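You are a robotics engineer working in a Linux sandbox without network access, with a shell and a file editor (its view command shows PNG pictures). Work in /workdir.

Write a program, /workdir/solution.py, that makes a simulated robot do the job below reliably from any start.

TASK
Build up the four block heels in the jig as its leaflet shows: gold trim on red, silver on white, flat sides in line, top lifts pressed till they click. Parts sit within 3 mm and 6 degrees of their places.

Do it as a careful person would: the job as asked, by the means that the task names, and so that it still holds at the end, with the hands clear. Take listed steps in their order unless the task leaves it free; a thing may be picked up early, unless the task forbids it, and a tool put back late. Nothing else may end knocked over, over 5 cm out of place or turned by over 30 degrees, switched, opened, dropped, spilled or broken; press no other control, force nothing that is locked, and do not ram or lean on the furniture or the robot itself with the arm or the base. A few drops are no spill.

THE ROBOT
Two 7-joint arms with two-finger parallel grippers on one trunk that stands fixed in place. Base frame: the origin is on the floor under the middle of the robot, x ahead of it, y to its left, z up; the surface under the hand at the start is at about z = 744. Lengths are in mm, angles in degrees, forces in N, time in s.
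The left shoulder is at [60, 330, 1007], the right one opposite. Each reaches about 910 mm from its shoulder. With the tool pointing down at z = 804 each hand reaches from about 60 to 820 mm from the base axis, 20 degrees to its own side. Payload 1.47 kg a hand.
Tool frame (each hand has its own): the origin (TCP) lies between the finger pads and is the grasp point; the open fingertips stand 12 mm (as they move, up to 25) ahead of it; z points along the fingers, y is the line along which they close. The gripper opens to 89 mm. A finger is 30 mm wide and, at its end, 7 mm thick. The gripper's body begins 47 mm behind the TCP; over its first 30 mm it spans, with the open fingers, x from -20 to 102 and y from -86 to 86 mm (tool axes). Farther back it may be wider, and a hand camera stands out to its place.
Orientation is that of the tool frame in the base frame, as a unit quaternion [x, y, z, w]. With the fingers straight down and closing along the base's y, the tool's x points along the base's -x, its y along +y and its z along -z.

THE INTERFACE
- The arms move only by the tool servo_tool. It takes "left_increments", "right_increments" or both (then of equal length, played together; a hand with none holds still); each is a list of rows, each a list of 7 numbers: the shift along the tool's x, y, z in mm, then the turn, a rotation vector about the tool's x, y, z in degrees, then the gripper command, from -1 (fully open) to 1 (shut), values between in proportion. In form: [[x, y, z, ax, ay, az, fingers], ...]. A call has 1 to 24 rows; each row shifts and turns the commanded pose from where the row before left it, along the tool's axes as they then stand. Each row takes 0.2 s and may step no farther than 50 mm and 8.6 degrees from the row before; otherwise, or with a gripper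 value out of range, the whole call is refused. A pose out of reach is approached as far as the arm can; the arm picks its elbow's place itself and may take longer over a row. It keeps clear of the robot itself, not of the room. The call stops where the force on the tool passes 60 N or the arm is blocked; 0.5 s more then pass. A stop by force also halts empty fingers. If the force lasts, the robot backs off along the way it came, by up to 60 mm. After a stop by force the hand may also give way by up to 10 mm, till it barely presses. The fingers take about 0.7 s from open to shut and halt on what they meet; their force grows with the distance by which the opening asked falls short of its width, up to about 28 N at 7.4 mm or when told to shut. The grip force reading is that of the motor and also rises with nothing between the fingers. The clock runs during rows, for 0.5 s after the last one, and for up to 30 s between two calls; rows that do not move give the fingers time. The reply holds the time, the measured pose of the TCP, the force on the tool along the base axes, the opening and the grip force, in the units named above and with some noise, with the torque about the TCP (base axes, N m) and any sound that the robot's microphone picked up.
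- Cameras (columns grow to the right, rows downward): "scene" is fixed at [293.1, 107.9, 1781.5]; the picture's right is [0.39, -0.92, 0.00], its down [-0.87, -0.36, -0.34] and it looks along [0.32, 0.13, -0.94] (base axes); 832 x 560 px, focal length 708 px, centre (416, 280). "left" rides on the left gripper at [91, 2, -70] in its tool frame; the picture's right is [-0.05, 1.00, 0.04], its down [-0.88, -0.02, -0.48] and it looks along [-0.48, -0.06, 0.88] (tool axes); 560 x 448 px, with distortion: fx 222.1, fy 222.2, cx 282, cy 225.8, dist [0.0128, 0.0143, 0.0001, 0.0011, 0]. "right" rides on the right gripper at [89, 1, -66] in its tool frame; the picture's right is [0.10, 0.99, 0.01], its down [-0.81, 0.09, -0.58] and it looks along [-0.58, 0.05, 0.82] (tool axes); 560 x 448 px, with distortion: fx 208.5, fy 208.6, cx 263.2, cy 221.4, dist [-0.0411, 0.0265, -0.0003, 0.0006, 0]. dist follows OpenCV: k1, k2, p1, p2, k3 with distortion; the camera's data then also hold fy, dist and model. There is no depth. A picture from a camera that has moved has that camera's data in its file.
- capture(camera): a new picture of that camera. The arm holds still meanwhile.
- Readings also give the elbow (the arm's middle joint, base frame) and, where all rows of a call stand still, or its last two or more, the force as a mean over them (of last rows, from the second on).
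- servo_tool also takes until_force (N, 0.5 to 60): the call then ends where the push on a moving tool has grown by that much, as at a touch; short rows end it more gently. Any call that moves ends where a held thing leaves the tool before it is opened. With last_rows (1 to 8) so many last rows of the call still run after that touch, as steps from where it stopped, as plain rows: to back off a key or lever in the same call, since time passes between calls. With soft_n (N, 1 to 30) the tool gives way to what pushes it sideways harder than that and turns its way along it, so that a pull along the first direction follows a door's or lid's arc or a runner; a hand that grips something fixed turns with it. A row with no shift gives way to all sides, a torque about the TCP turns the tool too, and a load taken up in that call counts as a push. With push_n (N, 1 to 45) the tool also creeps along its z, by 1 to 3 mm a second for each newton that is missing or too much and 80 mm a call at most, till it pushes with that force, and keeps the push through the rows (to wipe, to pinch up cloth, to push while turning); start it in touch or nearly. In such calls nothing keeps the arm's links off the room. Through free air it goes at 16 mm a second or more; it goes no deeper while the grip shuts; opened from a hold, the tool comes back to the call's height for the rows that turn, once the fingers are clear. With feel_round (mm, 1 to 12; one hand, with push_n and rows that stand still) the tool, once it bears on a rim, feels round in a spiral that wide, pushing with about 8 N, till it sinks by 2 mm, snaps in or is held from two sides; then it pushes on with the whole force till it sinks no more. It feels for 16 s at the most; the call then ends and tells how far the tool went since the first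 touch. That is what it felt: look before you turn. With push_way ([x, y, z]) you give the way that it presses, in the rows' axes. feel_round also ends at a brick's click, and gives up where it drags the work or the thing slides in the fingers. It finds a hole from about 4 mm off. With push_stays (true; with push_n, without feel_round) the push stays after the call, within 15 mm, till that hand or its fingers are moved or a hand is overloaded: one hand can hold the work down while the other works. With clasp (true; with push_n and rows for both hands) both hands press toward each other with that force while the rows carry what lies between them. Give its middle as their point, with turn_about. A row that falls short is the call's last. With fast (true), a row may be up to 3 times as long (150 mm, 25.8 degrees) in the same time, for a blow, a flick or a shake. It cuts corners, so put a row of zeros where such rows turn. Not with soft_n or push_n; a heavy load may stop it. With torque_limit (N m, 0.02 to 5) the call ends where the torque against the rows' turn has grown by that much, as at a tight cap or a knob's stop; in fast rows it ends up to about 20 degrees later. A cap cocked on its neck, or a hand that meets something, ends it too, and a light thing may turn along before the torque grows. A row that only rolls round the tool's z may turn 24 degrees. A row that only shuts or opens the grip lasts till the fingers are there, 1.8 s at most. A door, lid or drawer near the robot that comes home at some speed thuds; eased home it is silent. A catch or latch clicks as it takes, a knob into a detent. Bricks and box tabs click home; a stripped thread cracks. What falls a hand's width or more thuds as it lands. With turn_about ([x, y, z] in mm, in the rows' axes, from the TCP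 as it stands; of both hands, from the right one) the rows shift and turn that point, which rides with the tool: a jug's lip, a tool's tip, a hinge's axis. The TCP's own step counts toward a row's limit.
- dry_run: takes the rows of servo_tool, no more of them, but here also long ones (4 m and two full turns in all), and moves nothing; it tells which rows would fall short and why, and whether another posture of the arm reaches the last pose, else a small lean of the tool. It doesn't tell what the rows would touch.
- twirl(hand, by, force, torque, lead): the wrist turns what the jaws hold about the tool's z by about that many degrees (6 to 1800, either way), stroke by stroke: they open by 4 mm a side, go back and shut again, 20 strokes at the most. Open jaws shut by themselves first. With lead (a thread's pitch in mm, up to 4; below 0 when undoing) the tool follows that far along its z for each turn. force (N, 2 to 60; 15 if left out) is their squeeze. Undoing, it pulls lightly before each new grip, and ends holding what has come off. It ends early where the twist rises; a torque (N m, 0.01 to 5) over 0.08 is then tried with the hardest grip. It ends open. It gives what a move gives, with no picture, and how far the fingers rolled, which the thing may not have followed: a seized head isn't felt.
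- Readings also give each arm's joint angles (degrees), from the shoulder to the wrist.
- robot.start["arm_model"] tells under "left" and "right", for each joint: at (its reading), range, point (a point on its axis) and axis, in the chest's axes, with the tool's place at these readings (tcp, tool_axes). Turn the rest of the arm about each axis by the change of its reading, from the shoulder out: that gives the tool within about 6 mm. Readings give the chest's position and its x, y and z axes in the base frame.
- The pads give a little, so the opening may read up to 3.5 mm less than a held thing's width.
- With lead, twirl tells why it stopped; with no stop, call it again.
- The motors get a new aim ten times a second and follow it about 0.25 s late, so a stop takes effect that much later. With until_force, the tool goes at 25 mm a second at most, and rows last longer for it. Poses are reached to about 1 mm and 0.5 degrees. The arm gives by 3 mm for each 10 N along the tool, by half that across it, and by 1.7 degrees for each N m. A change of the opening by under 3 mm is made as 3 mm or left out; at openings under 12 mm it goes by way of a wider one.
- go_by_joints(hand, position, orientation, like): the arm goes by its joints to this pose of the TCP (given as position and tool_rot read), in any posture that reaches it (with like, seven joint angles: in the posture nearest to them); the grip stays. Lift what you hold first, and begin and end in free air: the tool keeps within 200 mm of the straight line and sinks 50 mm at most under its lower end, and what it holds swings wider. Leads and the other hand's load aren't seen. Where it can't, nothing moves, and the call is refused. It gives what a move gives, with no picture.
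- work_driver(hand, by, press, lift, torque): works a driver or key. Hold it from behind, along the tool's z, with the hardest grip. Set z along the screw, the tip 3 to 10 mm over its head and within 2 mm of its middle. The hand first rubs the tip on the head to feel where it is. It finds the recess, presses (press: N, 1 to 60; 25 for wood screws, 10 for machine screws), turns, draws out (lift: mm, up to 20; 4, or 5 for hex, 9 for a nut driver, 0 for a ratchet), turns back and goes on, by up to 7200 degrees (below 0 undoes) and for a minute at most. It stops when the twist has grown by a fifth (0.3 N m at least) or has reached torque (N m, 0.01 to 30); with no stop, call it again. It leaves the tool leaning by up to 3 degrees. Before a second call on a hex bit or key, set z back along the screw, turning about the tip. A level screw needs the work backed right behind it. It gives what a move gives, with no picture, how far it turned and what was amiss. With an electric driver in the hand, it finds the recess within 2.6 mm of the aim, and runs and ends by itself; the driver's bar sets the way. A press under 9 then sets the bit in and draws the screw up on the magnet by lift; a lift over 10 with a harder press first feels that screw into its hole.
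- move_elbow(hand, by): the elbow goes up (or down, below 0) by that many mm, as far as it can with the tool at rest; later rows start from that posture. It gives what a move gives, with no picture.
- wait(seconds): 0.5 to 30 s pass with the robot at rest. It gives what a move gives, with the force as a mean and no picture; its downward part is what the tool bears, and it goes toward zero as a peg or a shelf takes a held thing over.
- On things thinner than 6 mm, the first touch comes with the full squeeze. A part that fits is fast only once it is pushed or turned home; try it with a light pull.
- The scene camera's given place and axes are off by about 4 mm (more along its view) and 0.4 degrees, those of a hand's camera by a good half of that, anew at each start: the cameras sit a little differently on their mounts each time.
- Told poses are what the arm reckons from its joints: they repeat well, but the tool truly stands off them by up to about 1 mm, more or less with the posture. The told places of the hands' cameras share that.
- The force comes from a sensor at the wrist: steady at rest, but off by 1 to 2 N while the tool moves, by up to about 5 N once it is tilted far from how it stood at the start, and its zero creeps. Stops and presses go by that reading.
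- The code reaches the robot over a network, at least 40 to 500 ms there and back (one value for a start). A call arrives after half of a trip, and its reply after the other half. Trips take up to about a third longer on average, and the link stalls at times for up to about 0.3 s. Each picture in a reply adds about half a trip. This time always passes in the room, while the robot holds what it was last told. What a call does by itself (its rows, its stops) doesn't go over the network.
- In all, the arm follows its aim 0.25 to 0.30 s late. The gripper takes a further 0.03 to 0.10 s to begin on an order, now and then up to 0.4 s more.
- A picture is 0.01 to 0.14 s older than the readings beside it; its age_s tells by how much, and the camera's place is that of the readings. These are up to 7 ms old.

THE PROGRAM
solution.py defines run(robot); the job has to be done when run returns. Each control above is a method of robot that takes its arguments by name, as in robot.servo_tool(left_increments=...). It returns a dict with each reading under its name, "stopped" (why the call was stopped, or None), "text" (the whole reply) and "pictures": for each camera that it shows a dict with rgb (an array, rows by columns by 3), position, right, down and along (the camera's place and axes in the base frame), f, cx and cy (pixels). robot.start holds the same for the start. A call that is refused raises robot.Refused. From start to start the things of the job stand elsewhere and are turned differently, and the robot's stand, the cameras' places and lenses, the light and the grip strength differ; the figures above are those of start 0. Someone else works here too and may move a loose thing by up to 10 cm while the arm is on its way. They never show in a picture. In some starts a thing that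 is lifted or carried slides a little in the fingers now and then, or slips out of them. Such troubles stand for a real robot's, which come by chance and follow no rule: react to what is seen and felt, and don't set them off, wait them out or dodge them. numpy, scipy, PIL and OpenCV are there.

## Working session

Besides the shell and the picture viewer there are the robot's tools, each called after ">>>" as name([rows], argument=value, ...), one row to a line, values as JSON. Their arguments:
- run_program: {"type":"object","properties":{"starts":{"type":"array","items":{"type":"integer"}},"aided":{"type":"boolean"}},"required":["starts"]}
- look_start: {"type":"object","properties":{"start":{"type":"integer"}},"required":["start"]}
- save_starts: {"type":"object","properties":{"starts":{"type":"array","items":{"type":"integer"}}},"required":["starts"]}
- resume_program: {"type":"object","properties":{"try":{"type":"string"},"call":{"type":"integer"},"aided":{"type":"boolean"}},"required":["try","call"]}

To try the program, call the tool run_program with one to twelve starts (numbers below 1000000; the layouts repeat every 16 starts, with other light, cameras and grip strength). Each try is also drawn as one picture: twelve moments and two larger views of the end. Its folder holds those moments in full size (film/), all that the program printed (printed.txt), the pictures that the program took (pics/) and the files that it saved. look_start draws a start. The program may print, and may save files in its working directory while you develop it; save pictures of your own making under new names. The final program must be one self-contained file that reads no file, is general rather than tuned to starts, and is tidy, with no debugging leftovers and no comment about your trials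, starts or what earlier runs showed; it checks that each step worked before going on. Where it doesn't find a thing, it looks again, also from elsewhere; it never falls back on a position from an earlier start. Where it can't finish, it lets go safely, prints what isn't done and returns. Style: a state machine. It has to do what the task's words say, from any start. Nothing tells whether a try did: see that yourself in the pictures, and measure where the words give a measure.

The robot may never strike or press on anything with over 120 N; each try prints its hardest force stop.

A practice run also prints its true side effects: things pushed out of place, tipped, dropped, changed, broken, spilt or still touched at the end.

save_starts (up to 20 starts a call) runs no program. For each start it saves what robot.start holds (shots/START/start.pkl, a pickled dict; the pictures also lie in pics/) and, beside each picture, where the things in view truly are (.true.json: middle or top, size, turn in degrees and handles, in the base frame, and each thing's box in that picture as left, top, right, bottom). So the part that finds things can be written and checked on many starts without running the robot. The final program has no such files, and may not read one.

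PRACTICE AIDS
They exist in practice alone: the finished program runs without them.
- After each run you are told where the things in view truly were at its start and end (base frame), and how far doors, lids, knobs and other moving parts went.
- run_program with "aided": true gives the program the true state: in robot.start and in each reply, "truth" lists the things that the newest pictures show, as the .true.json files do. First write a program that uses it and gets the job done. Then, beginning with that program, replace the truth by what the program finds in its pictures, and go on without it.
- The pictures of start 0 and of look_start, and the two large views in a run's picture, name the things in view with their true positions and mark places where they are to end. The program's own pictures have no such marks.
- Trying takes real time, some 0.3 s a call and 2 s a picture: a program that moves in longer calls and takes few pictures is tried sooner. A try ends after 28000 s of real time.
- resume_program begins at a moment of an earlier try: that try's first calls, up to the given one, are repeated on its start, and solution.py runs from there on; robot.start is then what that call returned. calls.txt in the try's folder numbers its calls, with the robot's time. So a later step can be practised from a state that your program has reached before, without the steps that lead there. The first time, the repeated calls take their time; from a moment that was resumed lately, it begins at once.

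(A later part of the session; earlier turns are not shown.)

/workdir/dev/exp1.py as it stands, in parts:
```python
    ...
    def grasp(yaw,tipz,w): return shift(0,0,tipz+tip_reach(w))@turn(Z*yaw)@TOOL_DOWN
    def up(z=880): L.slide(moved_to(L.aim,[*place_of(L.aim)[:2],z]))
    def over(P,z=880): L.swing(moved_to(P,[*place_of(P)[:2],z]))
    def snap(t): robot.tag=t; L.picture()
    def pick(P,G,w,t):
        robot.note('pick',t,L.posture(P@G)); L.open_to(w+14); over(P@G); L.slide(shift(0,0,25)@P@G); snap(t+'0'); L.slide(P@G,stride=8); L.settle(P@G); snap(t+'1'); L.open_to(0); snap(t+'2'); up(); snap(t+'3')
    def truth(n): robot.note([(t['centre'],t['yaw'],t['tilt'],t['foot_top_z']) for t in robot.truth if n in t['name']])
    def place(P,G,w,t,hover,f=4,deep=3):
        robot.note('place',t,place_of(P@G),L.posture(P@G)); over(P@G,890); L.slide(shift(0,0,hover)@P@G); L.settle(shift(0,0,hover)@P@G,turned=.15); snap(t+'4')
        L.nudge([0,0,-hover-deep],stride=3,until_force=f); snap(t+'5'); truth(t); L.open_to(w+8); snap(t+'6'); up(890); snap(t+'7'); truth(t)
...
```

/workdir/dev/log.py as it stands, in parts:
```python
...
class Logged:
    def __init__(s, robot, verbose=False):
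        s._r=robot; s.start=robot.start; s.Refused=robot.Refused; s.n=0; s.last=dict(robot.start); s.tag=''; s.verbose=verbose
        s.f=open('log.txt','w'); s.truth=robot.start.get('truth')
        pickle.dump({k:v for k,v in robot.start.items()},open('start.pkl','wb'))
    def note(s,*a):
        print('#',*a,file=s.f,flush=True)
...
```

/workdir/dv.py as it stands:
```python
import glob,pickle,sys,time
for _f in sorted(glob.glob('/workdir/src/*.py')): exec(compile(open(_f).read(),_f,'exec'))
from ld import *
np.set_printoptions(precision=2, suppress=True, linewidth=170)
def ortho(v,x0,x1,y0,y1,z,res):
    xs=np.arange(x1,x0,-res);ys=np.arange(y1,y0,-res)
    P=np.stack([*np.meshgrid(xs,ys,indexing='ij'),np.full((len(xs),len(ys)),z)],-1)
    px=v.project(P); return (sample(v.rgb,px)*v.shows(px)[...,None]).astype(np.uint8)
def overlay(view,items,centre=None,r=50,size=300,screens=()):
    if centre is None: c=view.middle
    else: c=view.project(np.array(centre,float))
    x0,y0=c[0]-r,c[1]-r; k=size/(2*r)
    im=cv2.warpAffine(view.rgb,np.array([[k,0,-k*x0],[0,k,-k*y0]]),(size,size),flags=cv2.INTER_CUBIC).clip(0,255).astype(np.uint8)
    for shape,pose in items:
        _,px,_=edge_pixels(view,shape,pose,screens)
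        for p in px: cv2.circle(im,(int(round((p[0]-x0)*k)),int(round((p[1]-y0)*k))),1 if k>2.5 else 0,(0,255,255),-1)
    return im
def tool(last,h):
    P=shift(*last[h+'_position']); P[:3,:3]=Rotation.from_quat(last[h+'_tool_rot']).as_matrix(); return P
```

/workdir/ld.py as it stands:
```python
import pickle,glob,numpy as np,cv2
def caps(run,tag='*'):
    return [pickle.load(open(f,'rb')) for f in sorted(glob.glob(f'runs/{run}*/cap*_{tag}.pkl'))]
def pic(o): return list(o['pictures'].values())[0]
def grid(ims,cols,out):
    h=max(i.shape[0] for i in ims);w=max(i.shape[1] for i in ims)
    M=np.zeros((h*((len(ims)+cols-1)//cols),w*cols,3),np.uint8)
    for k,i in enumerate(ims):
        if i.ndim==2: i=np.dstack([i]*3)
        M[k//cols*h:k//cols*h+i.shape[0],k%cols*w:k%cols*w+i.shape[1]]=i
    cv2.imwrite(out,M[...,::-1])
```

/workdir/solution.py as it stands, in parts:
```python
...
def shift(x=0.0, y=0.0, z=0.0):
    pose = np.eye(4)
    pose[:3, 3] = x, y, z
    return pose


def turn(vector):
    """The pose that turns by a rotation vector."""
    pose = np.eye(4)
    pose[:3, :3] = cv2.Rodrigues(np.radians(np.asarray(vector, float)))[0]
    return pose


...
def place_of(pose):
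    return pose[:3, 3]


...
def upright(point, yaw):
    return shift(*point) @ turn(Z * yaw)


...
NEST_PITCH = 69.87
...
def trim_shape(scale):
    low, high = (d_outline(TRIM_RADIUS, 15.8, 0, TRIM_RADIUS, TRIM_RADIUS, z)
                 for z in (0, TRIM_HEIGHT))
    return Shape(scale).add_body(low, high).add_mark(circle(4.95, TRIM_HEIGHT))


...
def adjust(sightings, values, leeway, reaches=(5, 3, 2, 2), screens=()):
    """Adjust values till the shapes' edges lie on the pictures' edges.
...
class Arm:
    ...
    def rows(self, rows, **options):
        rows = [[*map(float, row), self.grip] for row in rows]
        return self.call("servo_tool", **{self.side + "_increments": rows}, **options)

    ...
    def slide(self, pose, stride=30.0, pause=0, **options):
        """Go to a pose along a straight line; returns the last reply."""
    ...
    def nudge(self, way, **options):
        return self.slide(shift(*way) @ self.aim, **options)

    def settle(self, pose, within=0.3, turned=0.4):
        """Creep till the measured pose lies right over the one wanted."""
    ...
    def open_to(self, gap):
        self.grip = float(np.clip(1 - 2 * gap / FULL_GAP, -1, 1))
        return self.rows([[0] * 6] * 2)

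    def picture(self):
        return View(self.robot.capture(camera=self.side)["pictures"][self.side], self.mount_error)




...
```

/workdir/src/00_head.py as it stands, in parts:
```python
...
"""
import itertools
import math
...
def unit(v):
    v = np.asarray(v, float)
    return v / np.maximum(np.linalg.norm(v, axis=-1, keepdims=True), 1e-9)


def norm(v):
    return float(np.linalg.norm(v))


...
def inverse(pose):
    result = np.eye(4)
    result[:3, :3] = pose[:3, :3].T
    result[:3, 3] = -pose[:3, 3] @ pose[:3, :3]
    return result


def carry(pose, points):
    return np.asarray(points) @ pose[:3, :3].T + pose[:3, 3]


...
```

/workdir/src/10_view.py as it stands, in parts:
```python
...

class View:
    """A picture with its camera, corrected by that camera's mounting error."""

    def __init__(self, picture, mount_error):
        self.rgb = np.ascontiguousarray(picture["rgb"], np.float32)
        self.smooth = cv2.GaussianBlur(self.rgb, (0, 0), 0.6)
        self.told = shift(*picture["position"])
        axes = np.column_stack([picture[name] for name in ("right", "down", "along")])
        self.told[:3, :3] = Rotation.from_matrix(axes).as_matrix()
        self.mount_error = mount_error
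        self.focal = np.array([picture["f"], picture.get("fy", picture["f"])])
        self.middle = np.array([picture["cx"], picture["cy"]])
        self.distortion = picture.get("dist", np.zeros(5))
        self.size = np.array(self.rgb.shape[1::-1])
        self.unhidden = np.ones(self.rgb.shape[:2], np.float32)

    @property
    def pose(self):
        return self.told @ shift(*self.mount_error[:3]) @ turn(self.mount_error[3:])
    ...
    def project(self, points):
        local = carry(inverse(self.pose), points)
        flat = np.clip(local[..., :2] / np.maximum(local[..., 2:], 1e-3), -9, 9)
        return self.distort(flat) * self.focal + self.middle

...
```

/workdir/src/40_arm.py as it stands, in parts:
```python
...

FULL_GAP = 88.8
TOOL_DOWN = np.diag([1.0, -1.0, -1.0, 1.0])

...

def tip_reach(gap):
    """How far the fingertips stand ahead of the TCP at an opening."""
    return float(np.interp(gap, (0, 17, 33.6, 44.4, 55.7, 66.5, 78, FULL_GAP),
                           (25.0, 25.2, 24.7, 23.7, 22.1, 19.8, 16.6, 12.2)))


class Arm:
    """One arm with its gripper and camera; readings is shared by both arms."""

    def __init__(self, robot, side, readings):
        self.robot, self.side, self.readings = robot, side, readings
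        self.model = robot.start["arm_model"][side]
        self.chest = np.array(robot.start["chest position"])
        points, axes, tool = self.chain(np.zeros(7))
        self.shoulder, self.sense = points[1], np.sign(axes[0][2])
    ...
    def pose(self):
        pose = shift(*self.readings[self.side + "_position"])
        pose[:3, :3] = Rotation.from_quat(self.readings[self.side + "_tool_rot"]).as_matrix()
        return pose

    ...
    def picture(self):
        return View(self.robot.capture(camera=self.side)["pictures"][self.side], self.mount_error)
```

```bash
cd /workdir; grep -v capture runs/008_start0/log.txt | grep -vE "go_by|\(array" | awk '{ if ($0 ~ /until|#|sound|click|thud/ || $NF>5) print }' | cut -c1-230 | sed 's/servo l //' | awk 'length($0)>0' | tail -75 | grep -vE "\[ ?-?0\.[0-9]+ +-?0\.[0-9]+ +-?0\.[0-9]+ ?\]" ; python3 - <<'EOF'
from dv import *
ims=[]
for t in ('heel','keeper','tube','lift'):
    for k in (1,3,4,5,7):
        o=caps('008',t+str(k))[0]; v=View(pic(o),np.zeros(6))
        ims.append(overlay(v,[],carry(tool(o['last'],'left'),[0,0,30 if k<7 else 90]),250 if t=='keeper' else 75,320))
grid(ims,5,'v/a.png')
EOF
```

```text
9 14.7 [0. 0. 0.]  p [410.3, 283.6, 792.2] F [0.1, -0.1, 0.1] gap 37.7 27.7 
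11 16.1 [  0.    0.  -87.5]  p [410.6, 283.8, 880.9] F [0.0, -0.1, -0.5] gap 37.7 27.8 
14 19.5 [ 0.   0.  71.8]  p [596.6, 300.4, 817.9] F [-0.2, 0.0, -0.5] gap 37.2 27.6 
17 22.6 [ 0.  0. 17.] {'until_force': 4} p [597.2, 300.6, 806.9] F [-0.3, 0.0, 0.0] gap 37.2 27.9 stopped in row 6 (left hand): touch
# [([482.0, 646.0, 766.0], -3.0, 0, [744.0, 788.0]), ([717.0, 430.0, 766.0], 80.0, 0, [749.0, 784.0]), ([598.0, 300.0, 778.0], -88.0, 1, [756.0, 800.0]), ([720.0, 399.0, 766.0], 63.0, 0, [749.0, 784.0]), ([747.0, -124.0, 766.0], 9
# [([482.0, 646.0, 766.0], -3.0, 0, [744.0, 788.0]), ([717.0, 430.0, 766.0], 80.0, 0, [749.0, 784.0]), ([597.0, 300.0, 778.0], -88.0, 0, [756.0, 800.0]), ([720.0, 399.0, 766.0], 63.0, 0, [749.0, 784.0]), ([747.0, -124.0, 766.0], 9
30 35.0 [0. 0. 0.]  p [668.6, 245.2, 774.7] F [0.0, 0.0, 0.0] gap 17.5 28.0 
32 36.6 [   0.     0.  -105.5]  p [667.9, 244.9, 880.7] F [0.0, 0.2, -0.8] gap 17.5 28.3 
35 39.4 [ 0.   0.  79.8]  p [565.4, 264.1, 810.5] F [0.2, 0.1, -0.6] gap 17.5 27.8 
37 42.3 [ 0.  0. 27.] {'until_force': 4} p [565.6, 264.3, 785.5] F [0.1, 0.2, -0.3] gap 17.5 27.8 stopped in row 9 (left hand): touch
# [([566.0, 263.0, 762.0], 92.0, 0, [756.0, 769.0])]
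# [([566.0, 263.0, 762.0], 92.0, 0, [756.0, 769.0])]
55 60.0 [0. 0. 0.]  p [722.4, 368.8, 797.4] F [0.1, 0.1, 0.0] gap 7.7 28.2 
57 61.4 [  0.     0.   -82.51]  p [722.2, 368.3, 878.4] F [0.1, -0.1, -0.4] gap 7.7 27.6 
60 64.4 [ 0.    0.   37.21]  p [597.4, 300.3, 853.6] F [0.1, -0.1, 0.1] gap 7.7 27.5 
65 69.7 [ 0.12 -0.1   0.  ]  p [596.9, 300.2, 852.8] F [0.0, 0.1, -0.1] gap 7.7 28.6 
66 70.8 [ 0.12 -0.17  0.  ]  p [596.9, 300.9, 852.7] F [0.1, 0.1, -0.1] gap 7.7 28.0 
68 73.4 [ 0.  0. 26.] {'until_force': 4} p [597.1, 300.9, 826.9] F [0.0, 0.0, 0.0] gap 7.7 27.8 
# [([717.0, 430.0, 766.0], 79.0, 0, [749.0, 784.0]), ([720.0, 399.0, 766.0], 62.0, 0, [749.0, 784.0]), ([597.0, 301.0, 796.0], 85.0, 1, [779.0, 813.0]), ([725.0, 337.0, 766.0], -108.0, 0, [749.0, 784.0])]
# [([717.0, 430.0, 766.0], 79.0, 0, [749.0, 784.0]), ([720.0, 399.0, 766.0], 62.0, 0, [749.0, 784.0]), ([597.0, 301.0, 790.0], 76.0, 0, [772.0, 807.0]), ([725.0, 337.0, 766.0], -108.0, 0, [749.0, 784.0])]
80 85.1 [0. 0. 0.]  p [620.5, 546.1, 771.3] F [0.2, 0.0, -0.2] gap 0.0 20.6 
82 86.7 [   0.      0.   -108.98]  p [619.9, 546.0, 879.1] F [0.0, -0.1, -0.5] gap 0.0 21.2 
85 90.7 [ 0.    0.   49.28]  p [596.6, 300.6, 841.2] F [0.2, 0.1, 0.0] gap 0.0 21.3 
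93 99.2 [ 0.  0. 17.] {'until_force': 4} p [598.3, 300.0, 831.5] F [0.2, -0.2, 0.1] gap 0.0 22.1 stopped in row 6 (left hand): touch
# [([592.0, 78.0, 748.0], -15.0, 0, [744.0, 752.0]), ([666.0, 578.0, 748.0], -165.0, 0, [744.0, 752.0])]
# [([592.0, 78.0, 748.0], -15.0, 0, [744.0, 752.0]), ([666.0, 578.0, 748.0], -165.0, 0, [744.0, 752.0])]
107 113.9 [0. 0. 0.]  p [509.7, 225.7, 776.0] F [0.0, -0.3, 0.0] gap 31.9 27.9 
109 115.5 [ 62.11   0.   -83.94]  p [508.6, 226.1, 880.2] F [0.0, -0.3, -0.3] gap 31.9 27.8 
112 120.2 [ 0.    0.   38.78]  p [597.4, 300.5, 851.2] F [0.2, -0.2, -0.1] gap 32.4 27.9 
120 128.7 [ 0.  0. 17.] {'until_force': 8} p [597.3, 300.2, 836.1] F [-0.5, -0.1, 3.0] gap 32.9 27.9 
# [([766.0, 250.0, 760.0], -93.0, 0, [750.0, 770.0]), ([598.0, 300.0, 807.0], -88.0, 0, [797.0, 817.0]), ([394.0, 94.0, 753.0], -7.0, 36, [735.0, 770.0])]
# [([766.0, 250.0, 760.0], -93.0, 0, [750.0, 770.0]), ([598.0, 300.0, 807.0], -88.0, 0, [797.0, 817.0]), ([394.0, 94.0, 753.0], -7.0, 36, [735.0, 770.0])]
126 133.1 [0. 0. 0.]  p [597.0, 300.1, 890.4] F [0.1, -0.2, -0.1] gap 0.0 22.5 
# press [597.06 300.45 841.  ]
127 134.2 [ 0.  0. 34.]  p [597.8, 300.1, 855.9] F [0.0, -0.1, 0.0] gap 0.0 22.9 
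134 144.7 [ 0.  0. 20.] {'until_force': 3} p [596.4, 300.7, 841.2] F [-0.1, 0.0, 0.4] gap 0.0 21.7 stopped in row 18 (left hand): touch
135 146.9 [ 0.  0. 20.] {'until_force': 10} p [596.9, 300.6, 841.2] F [-0.6, -0.1, 1.0] gap 0.0 22.2 stopped in row 8 (left hand): touch
136 149.0 [ 0.  0. 20.] {'until_force': 10} p [597.3, 300.6, 841.0] F [-0.2, -0.1, 0.8] gap 0.0 22.3 stopped in row 8 (left hand): touch
137 151.1 [ 0.  0. 20.] {'until_force': 10} p [597.3, 300.5, 841.0] F [-0.6, 0.1, 1.0] gap 0.0 22.2 stopped in row 7 (left hand): touch
138 153.4 [ 0.  0. 20.] {'until_force': 10} p [597.3, 300.6, 841.0] F [-0.5, 0.0, 1.0] gap 0.0 21.4 stopped in row 8 (left hand): touch
139 154.4 [  0.   0. -39.]  p [596.3, 300.5, 879.8] F [0.0, -0.2, -0.1] gap 0.0 22.4 
# [([766.0, 250.0, 760.0], -93.0, 0, [750.0, 770.0]), ([598.0, 300.0, 807.0], -88.0, 0, [797.0, 817.0]), ([394.0, 94.0, 753.0], -7.0, 36, [735.0, 770.0])]
```

View /workdir/v/a.png

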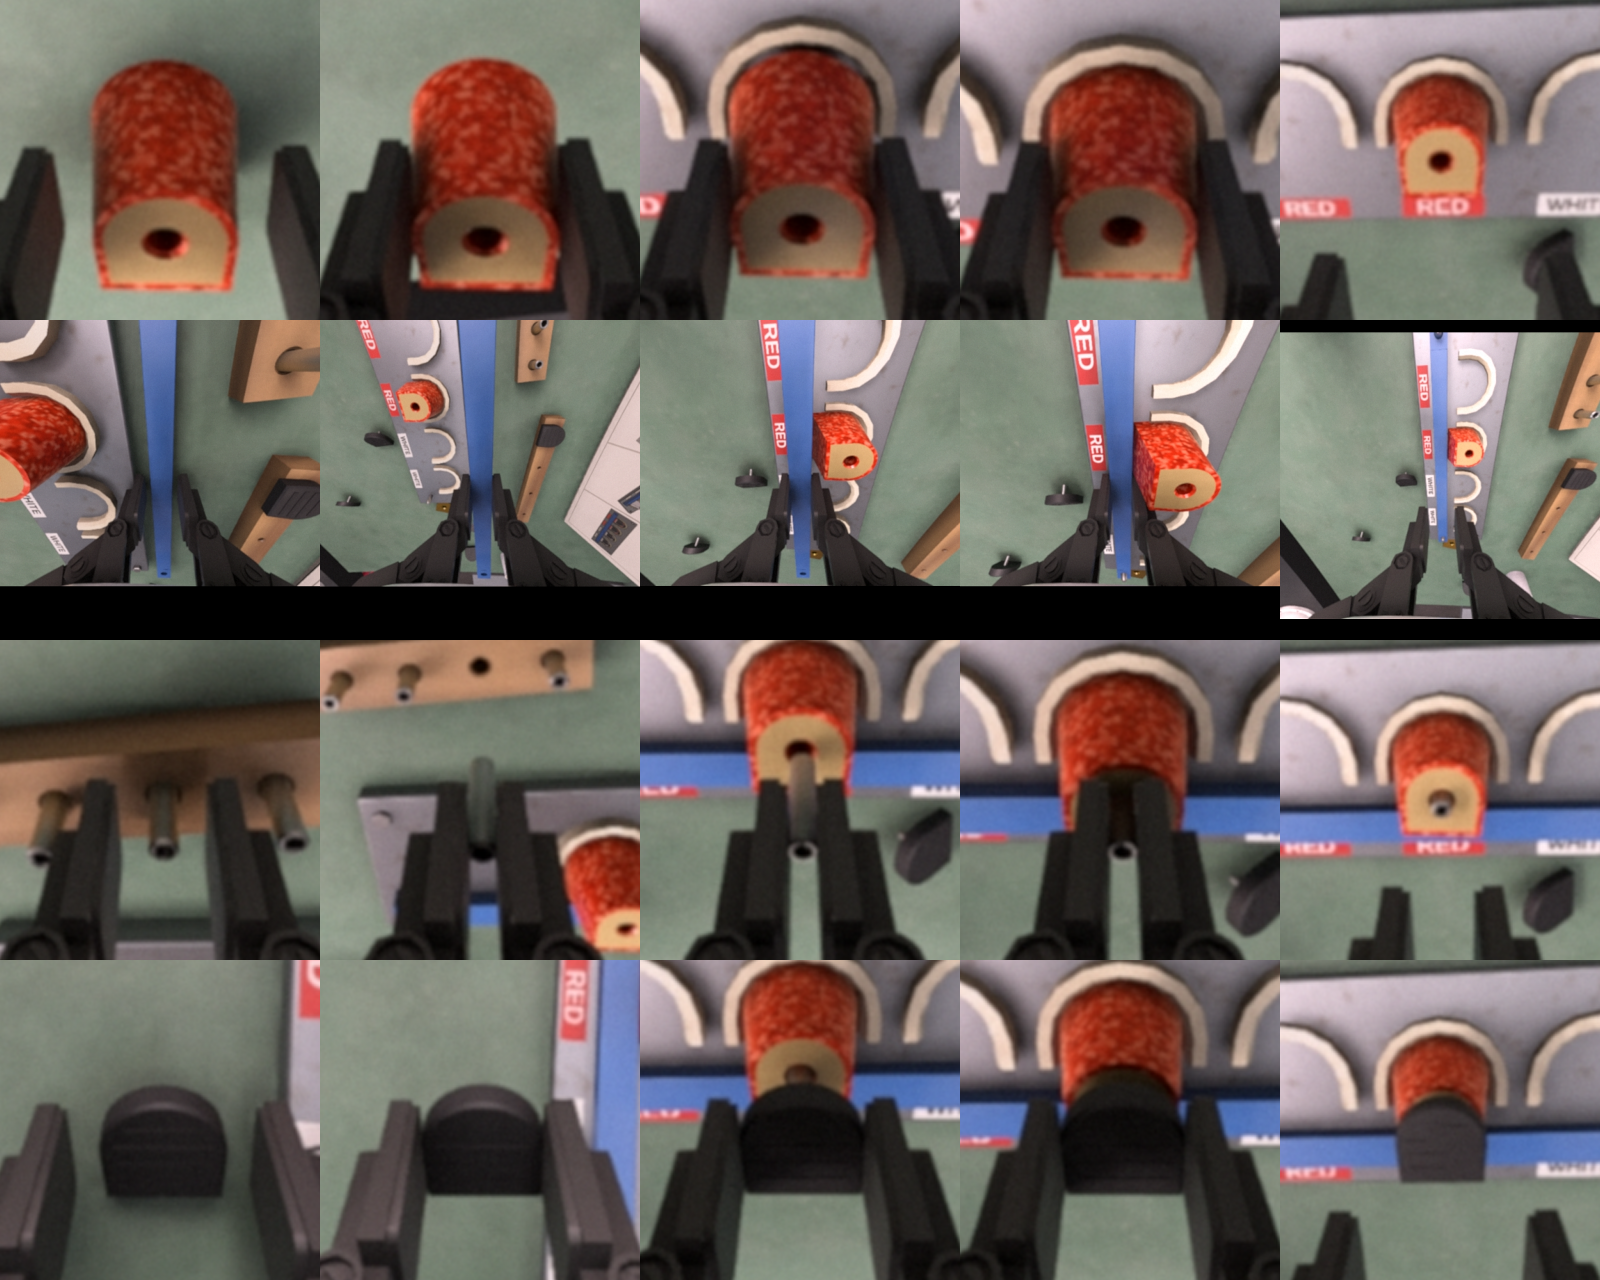

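```bash
cd /workdir
grep -n "pick gold" -B3 runs/008_start0/log.txt | cut -c1-80; python3 - <<'EOF'
s=open('/workdir/dev/exp1.py').read().split('\n')
head=[l for l in s[:14] if not l.strip().startswith('R.swing')]
body='''    L.grip=1-2*L.gap/88.8
    G=grasp(0,2,33); over(upright([620.22,546.13,T],-70.6)@G); snap('x')
    t=[t for t in robot.truth if 'gold' in t['name'] and t['centre'][1]>400][0]
    L.mount_error[:]=[-0.66,-0.86,0.82,-0.05,0.09,0.02]
    over(upright([*t['centre'][:2],T],t['yaw']+90)@G,820); L.open_to(60); v=L.picture(); S=trim_shape(1)
    p,sh=adjust(lambda p:[(v,S,upright([p[0],p[1],T],p[2]))],[*t['centre'][:2],t['yaw']+90],[3,3,4]); robot.note(t,p,sh)
    pick(upright([p[0],p[1],T],p[2]),G,33,'gold'); place(N@shift(0,0,44),G,33,'gold',14)
    G=grasp(0,2.5,33); pick(upright([507.0,242.4,753.7],97.55)@turn(-Y*36.5),G,33,'lift'); place(N@shift(0.9,0,44+8),G,33,'lift',16,f=8,deep=1)
    L.open_to(0); P=N@shift(0,0,44+16)@grasp(0,0,0); robot.note('press',place_of(P)); L.slide(shift(0,0,15)@P); L.settle(shift(0,0,15)@P)
    L.nudge([0,0,-20],stride=2,until_force=3)
    for f in (10,20,30,40,45): L.rows([[0]*6]*8,push_n=f); truth('lift')
    print(rd['text'])
    up(); L.open_to(89); snap('end'); truth('lift')
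'''
open('/workdir/dev/exp2.py','w').write('\n'.join(head)+'\n    N=J@shift(0,0.5*NEST_PITCH,0)\n'+body)
EOF
cat src/*.py dev/log.py dev/exp2.py > solution.py; tail -18 solution.py | cut -c1-100 | head -6
```

```text
83-72 76.3 servo l [  0.     0.   -63.21]  p [596.2, 301.0, 889.6] F [0.1, 0.1, 
84-73 capture left tube7
85-# [([717.0, 430.0, 766.0], 79.0, 0, [749.0, 784.0]), ([720.0, 399.0, 766.0], 
86:# pick gold (array([-21.1 ,  39.01,  -0.  ,  95.32,  -0.  ,  45.67, -91.7 ]),
    def truth(n): robot.note([(t['centre'],t['yaw'],t['tilt'],t['foot_top_z']) for t in robot.truth 
    def place(P,G,w,t,hover,f=4,deep=3):
        robot.note('place',t,place_of(P@G),L.posture(P@G)); over(P@G,890); L.slide(shift(0,0,hover)@
        L.nudge([0,0,-hover-deep],stride=3,until_force=f); snap(t+'5'); truth(t); L.open_to(w+8); sn
    N=J@shift(0,0.5*NEST_PITCH,0)
    L.grip=1-2*L.gap/88.8
```

>>> resume_program(try="runs/008_start0", call=73, aided=true)

```text
start 0: the program crashed; ended at 77 s after 0 calls; force stops 0; side effects: none; picture: runs/009_start0/film.png
truly, at the start (base frame, mm): keeper bar middle [670.0, 244.0, 751.0], turned 92.0 degrees; red block heel middle [482.0, 646.0, 766.0], turned -3.0 degrees; steel heel tube middle [717.0, 430.0, 766.0], turned 80.0 degrees; gold trim plate middle [592.0, 78.0, 748.0], turned -15.0 degrees; red block heel middle [411.0, 283.0, 766.0], turned -102.0 degrees; steel heel tube middle [720.0, 399.0, 766.0], turned 63.0 degrees; gold trim plate middle [621.0, 546.0, 748.0], turned -161.0 degrees; white block heel middle [747.0, -124.0, 766.0], turned 95.0 degrees; steel heel tube middle [723.0, 368.0, 766.0], turned 82.0 degrees; silver trim plate middle [715.0, 563.0, 748.0], turned -31.0 degrees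; white block heel middle [761.0, -49.0, 766.0], turned 6.0 degrees; steel heel tube middle [725.0, 337.0, 766.0], turned -107.0 degrees; silver trim plate middle [660.0, 7.0, 748.0], turned -119.0 degrees; top lift middle [766.0, 250.0, 760.0], turned -93.0 degrees; top lift middle [507.0, 243.0, 753.0], turned 8.0 degrees; top lift middle [394.0, 94.0, 753.0], turned -7.0 degrees
truly, at the end (base frame, mm): keeper bar middle [566.0, 263.0, 762.0], turned 92.0 degrees; red block heel middle [482.0, 646.0, 766.0], turned -3.0 degrees; steel heel tube middle [717.0, 430.0, 766.0], turned 79.0 degrees; gold trim plate middle [592.0, 78.0, 748.0], turned -15.0 degrees; red block heel middle [597.0, 300.0, 778.0], turned -89.0 degrees; steel heel tube middle [720.0, 399.0, 766.0], turned 62.0 degrees; gold trim plate middle [621.0, 546.0, 748.0], turned -161.0 degrees; white block heel middle [747.0, -124.0, 766.0], turned 95.0 degrees; steel heel tube middle [597.0, 301.0, 790.0], turned 76.0 degrees; silver trim plate middle [715.0, 563.0, 748.0], turned -31.0 degrees; white block heel middle [761.0, -49.0, 766.0], turned 6.0 degrees; steel heel tube middle [725.0, 337.0, 766.0], turned -108.0 degrees; silver trim plate middle [660.0, 7.0, 748.0], turned -119.0 degrees; top lift middle [766.0, 250.0, 760.0], turned -93.0 degrees; top lift middle [507.0, 243.0, 753.0], turned 8.0 degrees; top lift middle [394.0, 94.0, 753.0], turned -7.0 degrees
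Traceback (most recent call last):
  File "solution.py", line 566, in run
    robot=Logged(robot); rd=dict(robot.start); L=Arm(robot,'left',rd); R=Arm(robot,'right',rd)
                                                                         ~~~^^^^^^^^^^^^^^^^^^
  File "solution.py", line 411, in __init__
    self.camera = inverse(self.pose) @ View(robot.start["pictures"][side], np.zeros(6)).pose
                                            ~~~~~~~~~~~~~~~~~~~~~~~^^^^^^
KeyError: 'right'
```

```bash
cd /workdir; python3 - <<'EOF'
s=open('dev/log.py').read()
s=s.replace("        pickle.dump({k:v for k,v in robot.start","""        for c in ('left','right','scene'):
            if c not in s.start['pictures']: s.start['pictures'][c]=robot.capture(camera=c)['pictures'][c]; s.n+=1
        pickle.dump({k:v for k,v in robot.start""")
open('dev/log.py','w').write(s)
EOF
cat src/*.py dev/log.py dev/exp2.py > solution.py
```

```text
(no output)
```

>>> resume_program(try="runs/008_start0", call=73, aided=true)

```text
start 0: the program ran to its end; ended at 163 s after 76 calls; force stops 0; side effects: none; picture: runs/010_start0/film.png
truly, at the start (base frame, mm): keeper bar middle [670.0, 244.0, 751.0], turned 92.0 degrees; red block heel middle [482.0, 646.0, 766.0], turned -3.0 degrees; steel heel tube middle [717.0, 430.0, 766.0], turned 80.0 degrees; gold trim plate middle [592.0, 78.0, 748.0], turned -15.0 degrees; red block heel middle [411.0, 283.0, 766.0], turned -102.0 degrees; steel heel tube middle [720.0, 399.0, 766.0], turned 63.0 degrees; gold trim plate middle [621.0, 546.0, 748.0], turned -161.0 degrees; white block heel middle [747.0, -124.0, 766.0], turned 95.0 degrees; steel heel tube middle [723.0, 368.0, 766.0], turned 82.0 degrees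; silver trim plate middle [715.0, 563.0, 748.0], turned -31.0 degrees; white block heel middle [761.0, -49.0, 766.0], turned 6.0 degrees; steel heel tube middle [725.0, 337.0, 766.0], turned -107.0 degrees; silver trim plate middle [660.0, 7.0, 748.0], turned -119.0 degrees; top lift middle [766.0, 250.0, 760.0], turned -93.0 degrees; top lift middle [507.0, 243.0, 753.0], turned 8.0 degrees; top lift middle [394.0, 94.0, 753.0], turned -7.0 degrees
truly, at the end (base frame, mm): keeper bar middle [566.0, 263.0, 762.0], turned 92.0 degrees; red block heel middle [482.0, 646.0, 766.0], turned -3.0 degrees; steel heel tube middle [717.0, 430.0, 766.0], turned 79.0 degrees; gold trim plate middle [592.0, 78.0, 748.0], turned -15.0 degrees; red block heel middle [597.0, 300.0, 778.0], turned -88.0 degrees; steel heel tube middle [720.0, 399.0, 766.0], turned 62.0 degrees; gold trim plate middle [666.0, 578.0, 748.0], turned -165.0 degrees; white block heel middle [747.0, -124.0, 766.0], turned 95.0 degrees; silver trim plate middle [715.0, 563.0, 748.0], turned -31.0 degrees; white block heel middle [761.0, -49.0, 766.0], turned 6.0 degrees; steel heel tube middle [725.0, 337.0, 766.0], turned -108.0 degrees; silver trim plate middle [660.0, 7.0, 748.0], turned -119.0 degrees; top lift middle [766.0, 250.0, 760.0], turned -93.0 degrees; top lift middle [598.0, 300.0, 806.0], turned -87.0 degrees; top lift middle [394.0, 94.0, 753.0], turned -7.0 degrees; top lift middle [647.0, -98.0, 753.0], turned -170.0 degrees
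time: 160.4
left_position: [598.0, 299.8, 840.1]
left_tool_rot: [1.0, 0.017, -0.003, 0.001]
left_force: [-23.3, 0.6, 46.7]
left_mean force: [-21.64, 0.8, 44.66]
left_wrist_torque: [0.04, 0.88, 0.0]
left_finger_gap: 0.0
left_gripper_force: 21.8
left_joint angles: [3.1, 22.3, 0.0, 109.8, 0.3, 48.4, 5.0]
left_elbow: [220.0, 320.8, 1258.1]
right_position: [148.8, -680.4, 1079.7]
right_tool_rot: [0.794, -0.608, 0.001, -0.001]
right_force: [0.1, 0.0, -0.1]
right_mean force: [0.05, 0.03, -0.05]
right_wrist_torque: [0.01, 0.01, 0.01]
right_finger_gap: 88.8
right_gripper_force: 0.0
right_joint angles: [-72.9, -22.7, -2.1, 120.7, -0.8, 82.0, 0.1]
right_elbow: [39.0, -268.9, 1298.1]
left joints allow a turn about the tool's z of: [220.0, -210.0]
chest position: [-1.3, -0.3, 1006.9]
chest axes: [[1.0, 0.0, 0.0015], [0.0, 1.0, 0.0004], [-0.0015, -0.0004, 1.0]]
```

```bash
cd /workdir; (head -24 runs/010_start0/log.txt; tail -36 runs/010_start0/log.txt) | cut -c1-200 | sed 's/servo l //'
```

```text
3 79.6 go_by l   p [620.4, 546.4, 879.9] F [0.0, -0.1, -0.6] gap 15.6 0.0 
4 capture left x
5 80.8 go_by l   p [621.3, 546.2, 820.1] F [-0.1, 0.2, -0.3] gap 15.6 0.0 
6 82.2 [0. 0. 0.]  p [621.1, 546.1, 819.7] F [0.0, 0.0, -0.2] gap 60.5 0.0 
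7 capture left x
# {'name': 'gold trim plate', 'centre': [621.0, 546.0, 748.0], 'size': [33.0, 33.0, 8.0], 'yaw': -161.0, 'tilt': 0, 'foot_top_z': [744.0, 752.0]} [621.11 545.53 -71.  ] [0.01]
# pick gold (array([-21.01,  39.13,  -0.  ,  95.1 ,  -0.  ,  45.76, -92.01]), 123.68951546526671)
8 83.7 [0. 0. 0.]  p [621.1, 546.1, 819.7] F [-0.1, 0.0, -0.1] gap 47.3 0.0 
9 84.7 go_by l   p [620.2, 545.7, 880.0] F [-0.1, -0.2, 0.0] gap 47.3 0.0 
10 86.0 [ 0.    0.   83.98]  p [621.4, 545.7, 796.2] F [0.1, -0.1, -0.1] gap 47.3 0.1 
11 capture left gold0
12 87.6 [ 0.  0. 25.]  p [621.1, 546.0, 771.4] F [0.1, 0.0, -0.1] gap 47.3 0.1 
13 88.7 [0.31 0.1  0.27]  p [621.9, 545.1, 770.3] F [0.0, -0.1, 0.0] gap 47.3 0.0 
14 89.8 [-0.46  0.43 -0.5 ]  p [620.0, 545.6, 771.6] F [0.1, 0.0, -0.1] gap 47.3 0.2 
15 90.8 [ 0.3  -0.72  0.41]  p [621.0, 545.8, 771.2] F [0.1, 0.1, -0.2] gap 47.3 0.1 
16 91.9 [ 0.2  -0.01  0.13]  p [621.6, 544.9, 770.3] F [0.0, 0.0, -0.2] gap 47.3 0.1 
17 92.9 [-0.53  0.18 -0.5 ]  p [621.2, 546.0, 771.4] F [0.1, 0.0, -0.3] gap 47.3 0.1 
18 94.0 [0.29 0.17 0.27]  p [621.2, 546.0, 771.3] F [0.1, 0.0, -0.2] gap 47.3 0.0 
19 capture left gold1
20 95.7 [0. 0. 0.]  p [621.2, 546.0, 771.4] F [0.1, 0.0, -0.2] gap 0.0 22.1 
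21 capture left gold2
22 97.3 [   0.      0.   -108.98]  p [620.2, 545.1, 879.2] F [-0.1, 0.2, -0.6] gap 0.0 22.9 
23 capture left gold3
# place gold [597.06 300.45 826.72] (array([  3.15,  22.88,  -0.  , 111.3 ,  -0.  ,  45.82,   5.44]), 182.24344593418016)
50 130.5 [ 0.    0.   38.78]  p [598.2, 300.2, 851.4] F [0.1, -0.1, -0.3] gap 32.4 27.5 
51 131.5 [-0.16 -0.2   0.13]  p [597.6, 301.2, 851.2] F [0.1, -0.1, -0.2] gap 32.9 28.4 
52 132.6 [ 0.23  0.51 -0.01]  p [597.7, 300.3, 851.2] F [-0.1, 0.0, -0.2] gap 32.9 27.6 
53 133.7 [ 0.19 -0.12 -0.01]  p [597.7, 300.2, 851.2] F [0.0, -0.2, -0.2] gap 32.9 27.7 
54 134.7 [ 0.19 -0.19 -0.01]  p [598.7, 300.5, 851.0] F [0.0, -0.2, -0.2] gap 32.9 28.0 
55 135.8 [-0.52 -0.01 -0.15]  p [597.9, 300.0, 851.0] F [0.0, -0.2, -0.2] gap 32.9 28.1 
56 136.9 [ 0.06 -0.34 -0.15]  p [597.3, 300.9, 851.7] F [0.1, -0.2, -0.2] gap 32.9 27.5 
57 capture left lift4
58 138.9 [ 0.  0. 17.] {'until_force': 8} p [598.3, 301.0, 835.4] F [-0.2, 0.0, 1.5] gap 32.9 27.9 
59 capture left lift5
# [([766.0, 250.0, 760.0], -93.0, 0, [750.0, 770.0]), ([598.0, 301.0, 807.0], -87.0, 1, [797.0, 817.0]), ([394.0, 94.0, 753.0], -7.0, 36, [735.0, 770.0]), ([647.0, -98.0, 753.0], -170.0, 36, [735.0, 7
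60 140.3 [0. 0. 0.]  p [598.3, 300.8, 834.3] F [-0.1, -0.2, 0.0] gap 41.5 0.1 
61 capture left lift6
62 141.6 [  0.     0.   -55.78]  p [597.4, 301.0, 890.3] F [0.1, -0.2, -0.2] gap 41.5 0.0 
63 capture left lift7
# [([766.0, 250.0, 760.0], -93.0, 0, [750.0, 770.0]), ([598.0, 301.0, 807.0], -87.0, 0, [797.0, 817.0]), ([394.0, 94.0, 753.0], -7.0, 36, [735.0, 770.0])]
64 143.2 [0. 0. 0.]  p [597.5, 300.9, 890.8] F [0.2, -0.2, -0.1] gap 0.0 22.8 
# press [597.06 300.45 841.  ]
65 144.3 [-0.9  0.  34. ]  p [597.2, 300.4, 855.9] F [0.0, -0.1, -0.1] gap 0.0 22.1 
66 145.3 [-0.09 -0.04 -0.07]  p [597.1, 300.5, 856.1] F [0.0, -0.2, -0.1] gap 0.0 22.7 
67 146.4 [-0.03  0.04  0.07]  p [597.3, 300.5, 856.1] F [0.0, -0.1, 0.0] gap 0.0 23.6 
68 149.0 [ 0.  0. 20.] {'until_force': 3} p [597.4, 300.2, 841.1] F [0.0, -0.2, 0.6] gap 0.0 22.1 stopped in row 10 (left hand): touch
69 151.3 [0. 0. 0.] {'push_n': 10} p [597.6, 300.2, 840.8] F [-2.8, -0.6, 9.7] gap 0.0 22.2 
# [([766.0, 250.0, 760.0], -93.0, 0, [750.0, 770.0]), ([598.0, 300.0, 807.0], -87.0, 0, [797.0, 817.0]), ([394.0, 94.0, 753.0], -7.0, 36, [735.0, 770.0])]
70 153.6 [0. 0. 0.] {'push_n': 20} p [597.5, 300.3, 839.7] F [-9.1, -0.5, 19.1] gap 0.0 22.3 heard: snap
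# [([766.0, 250.0, 760.0], -93.0, 0, [750.0, 770.0]), ([598.0, 300.0, 806.0], -87.0, 0, [796.0, 816.0]), ([394.0, 94.0, 753.0], -7.0, 36, [735.0, 770.0])]
71 155.8 [0. 0. 0.] {'push_n': 30} p [597.8, 300.1, 839.7] F [-14.7, -0.3, 29.6] gap 0.0 22.0 
# [([766.0, 250.0, 760.0], -93.0, 0, [750.0, 770.0]), ([598.0, 300.0, 806.0], -87.0, 0, [796.0, 816.0]), ([394.0, 94.0, 753.0], -7.0, 36, [735.0, 770.0])]
72 158.1 [0. 0. 0.] {'push_n': 40} p [598.0, 300.0, 839.8] F [-20.5, 0.3, 41.5] gap 0.0 22.1 
# [([766.0, 250.0, 760.0], -93.0, 0, [750.0, 770.0]), ([599.0, 300.0, 806.0], -87.0, 1, [796.0, 816.0]), ([394.0, 94.0, 753.0], -7.0, 36, [735.0, 770.0])]
73 160.4 [0. 0. 0.] {'push_n': 45} p [598.0, 299.8, 840.1] F [-23.3, 0.6, 46.7] gap 0.0 21.8 
# [([766.0, 250.0, 760.0], -93.0, 0, [750.0, 770.0]), ([599.0, 300.0, 806.0], -87.0, 1, [796.0, 816.0]), ([394.0, 94.0, 753.0], -7.0, 36, [735.0, 770.0])]
74 161.4 [  0.    0.  -38.9]  p [596.8, 301.2, 851.3] F [-0.1, 0.0, -0.5] gap 0.0 23.1 
75 163.1 [0. 0. 0.]  p [597.1, 301.1, 851.9] F [0.0, -0.1, -0.3] gap 88.8 0.0 
76 capture left end
# [([766.0, 250.0, 760.0], -93.0, 0, [750.0, 770.0]), ([598.0, 300.0, 806.0], -87.0, 0, [796.0, 815.0]), ([394.0, 94.0, 753.0], -7.0, 36, [735.0, 770.0]), ([647.0, -98.0, 753.0], -170.0, 36, [735.0, 7
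```

```bash
cd /workdir
cat > src/15_hand.py <<'EOF'
# --------------------------------------------------------- the hand's bulk

FULL_GAP = 88.8
FINGER_HALF_WIDTH = 15.0


def tip_reach(gap):
    """How far the fingertips stand ahead of the TCP at an opening."""
    return float(np.interp(gap, (0, 17, 33.6, 44.4, 55.7, 66.5, 78, FULL_GAP),
                           (25.0, 25.2, 24.7, 23.7, 22.1, 19.8, 16.6, 12.2)))


def finger_boxes(gap):
    """The (x, y, z) ranges that the fingers fill, in the tool's frame."""
    tip, pad = tip_reach(gap), gap / 2
    one = [((-15.5, 15.5), (pad, pad + 7), (tip - 15, tip)),
           ((-16, 16), (pad, pad + 9.5), (tip - 42, tip - 15))]
    return one + [(x, (-y[1], -y[0]), z) for x, y, z in one]


def body_boxes(gap):
    tip, pad = tip_reach(gap), gap / 2
    one = [((-18, 18), (pad + 1, pad + 22), (tip - 58, tip - 40)),
           ((-18, 18), (pad + 5, min(pad + 50, 87)), (-88, tip - 56))]
    return one + [(x, (-y[1], -y[0]), z) for x, y, z in one] + [
        ((-20, 20), (-52, 52), (-66, -47)), ((-50, 32), (-56, 56), (-120, -64)),
        ((-40, 40), (-66, 66), (-165, -120))]


def box_points(boxes, spacing):
    """Points spread over the surfaces of boxes."""
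    clouds = []
    for box in boxes:
        lines = [np.linspace(low, high, 2 + int((high - low) / spacing)) for low, high in box]
        cloud = np.stack(np.meshgrid(*lines), -1).reshape(-1, 3)
        clouds.append(cloud[np.any(np.isclose(cloud[:, :, None], box), (1, 2))])
    return np.vstack(clouds)


EOF
python3 - <<'EOF'
s=open('src/40_arm.py').read()
a=s.index('def tip_reach'); b=s.index('class Arm:')
s=s[:a]+s[b:]
s=s.replace("FULL_GAP = 88.8\n","")
s=s.replace('''        return View(self.robot.capture(camera=self.side)["pictures"][self.side], self.mount_error)
''','''        view = View(self.robot.capture(camera=self.side)["pictures"][self.side], self.mount_error)
        view.mask_hand(self.pose, self.gap)
        return view
''')
open('src/40_arm.py','w').write(s)
s=open('src/10_view.py').read()
s=s.rstrip('\n')+'''

    def cover(self, clouds, grow=0):
        """The mask of what convex point clouds cover in the picture."""
        mask = np.zeros(self.unhidden.shape, np.uint8)
        for cloud in clouds:
            ahead = cloud[carry(inverse(self.pose), cloud)[:, 2] > 15]
            if len(ahead) > 2:
                hull = cv2.convexHull(np.round(16 * self.project(ahead)).astype(np.int32))
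                cv2.fillConvexPoly(mask, hull, 1, shift=4)
        if grow:
            disc = cv2.getStructuringElement(cv2.MORPH_ELLIPSE, (2 * abs(grow) + 1,) * 2)
            mask = cv2.dilate(mask, disc) if grow > 0 else cv2.erode(mask, disc)
        return mask > 0

    def mask_hand(self, tool, gap):
        """Leave out what the hand hides, and take its grey fingers as the neutral colour."""
        fingers, body = ([carry(tool, box_points([box], 12)) for box in boxes]
                         for boxes in (finger_boxes(gap), body_boxes(gap)))
        self.tool = tool
        self.unhidden[self.cover(fingers, 1) | self.cover(body, 6)] = 0
        self.neutral = tint_of(self.rgb[self.cover(fingers, -6)].mean(0))

    @functools.cached_property
    def light(self):
        return self.smooth.mean(2)

    @functools.cached_property
    def tint(self):
        return tint_of(cv2.GaussianBlur(self.rgb, (0, 0), 0.9)) - self.neutral

    @functools.cached_property
    def mat_colour(self):
        """The tint and the brightness of the green bench mat in this picture."""
        green = self.tint.min(2)[::4, ::4]
        lit = (self.unhidden > 0)[::4, ::4] & (self.light[::4, ::4] > 35)
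        chosen = lit & (green >= np.percentile(green[lit], 75))
        return np.median(self.tint[::4, ::4][chosen], 0), np.median(self.light[::4, ::4][chosen])

    @functools.cached_property
    def mat(self):
        """1 where the picture surely shows the bare mat."""
        tint, light = self.mat_colour
        along = self.tint @ tint / (tint @ tint)
        across = self.tint @ unit(tint[::-1] * [1, -1])
        bare = ((along > 0.55) & (along < 2.2) & (np.abs(across) < 0.04 + 0.22 * norm(tint))
                & (self.light > 0.42 * light))
        return bare.astype(np.float32)


'''
s=s.replace('''class View:''','''def tint_of(rgb):
    """A colour without its brightness: the logarithms of green to red and of green to blue."""
    level = np.log(np.asarray(rgb, np.float32) + 4)
    return level[..., 1:2] - level[..., ::2]


class View:''').replace("        self.unhidden = np.ones(self.rgb.shape[:2], np.float32)\n","        self.unhidden = np.ones(self.rgb.shape[:2], np.float32)\n        self.neutral = tint_of(np.percentile(self.smooth[::2, ::2], 99, axis=(0, 1)))\n        self.tool = None\n")
open('src/10_view.py','w').write(s)
s=open('src/00_head.py').read().replace("import itertools","import functools\nimport itertools")
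open('src/00_head.py','w').write(s)
EOF
cat >> dv.py <<'EOF'
def mkview(o,E=None):
    c=list(o['pictures'])[0]; v=View(pic(o),E[c] if E else np.zeros(6)); v.cam=c
    if c!='scene': v.mask_hand(tool(o['last'],c),o['last'][c+'_finger_gap'])
    return v
def startview(s,c):
    st=pickle.load(open(f'shots/{s}/start.pkl','rb')); return mkview({'pictures':{c:st['pictures'][c]},'last':st})
def showmat(v,s=0.6):
    im=v.rgb.copy(); im[v.mat>0]=im[v.mat>0]*0.3+[0,0,150]; im[v.unhidden==0]=im[v.unhidden==0]*.8+[50,0,0]
    return cv2.resize(im.clip(0,255).astype(np.uint8),(336,250),interpolation=cv2.INTER_AREA)
EOF
python3 - <<'EOF'
from dv import *
ims=[]
for s in range(0,15):
    for c in ('scene','left' if s%2 else 'right'): v=startview(s,c); ims.append(showmat(v))
grid(ims,6,'v/a.png')
for c in ('scene','left','right'):
    L=np.array([[*v.neutral,*v.mat_colour[0],v.mat_colour[1]] for v in (startview(s,c) for s in range(56))]); print(L.min(0),L.mean(0),L.max(0))
EOF
```

```text
[-0.09 -0.06  0.01  0.04 68.41] [  0.    -0.     0.15   0.12 103.1 ] [  0.1    0.05   0.25   0.25 148.48]
[-0.19 -0.09  0.11  0.04 82.42] [ -0.03   0.04   0.18   0.09 128.06] [  0.07   0.15   0.26   0.19 202.7 ]
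[-0.13 -0.05  0.07  0.02 88.29] [ -0.     0.03   0.17   0.08 124.69] [  0.18   0.14   0.23   0.17 187.29]
```

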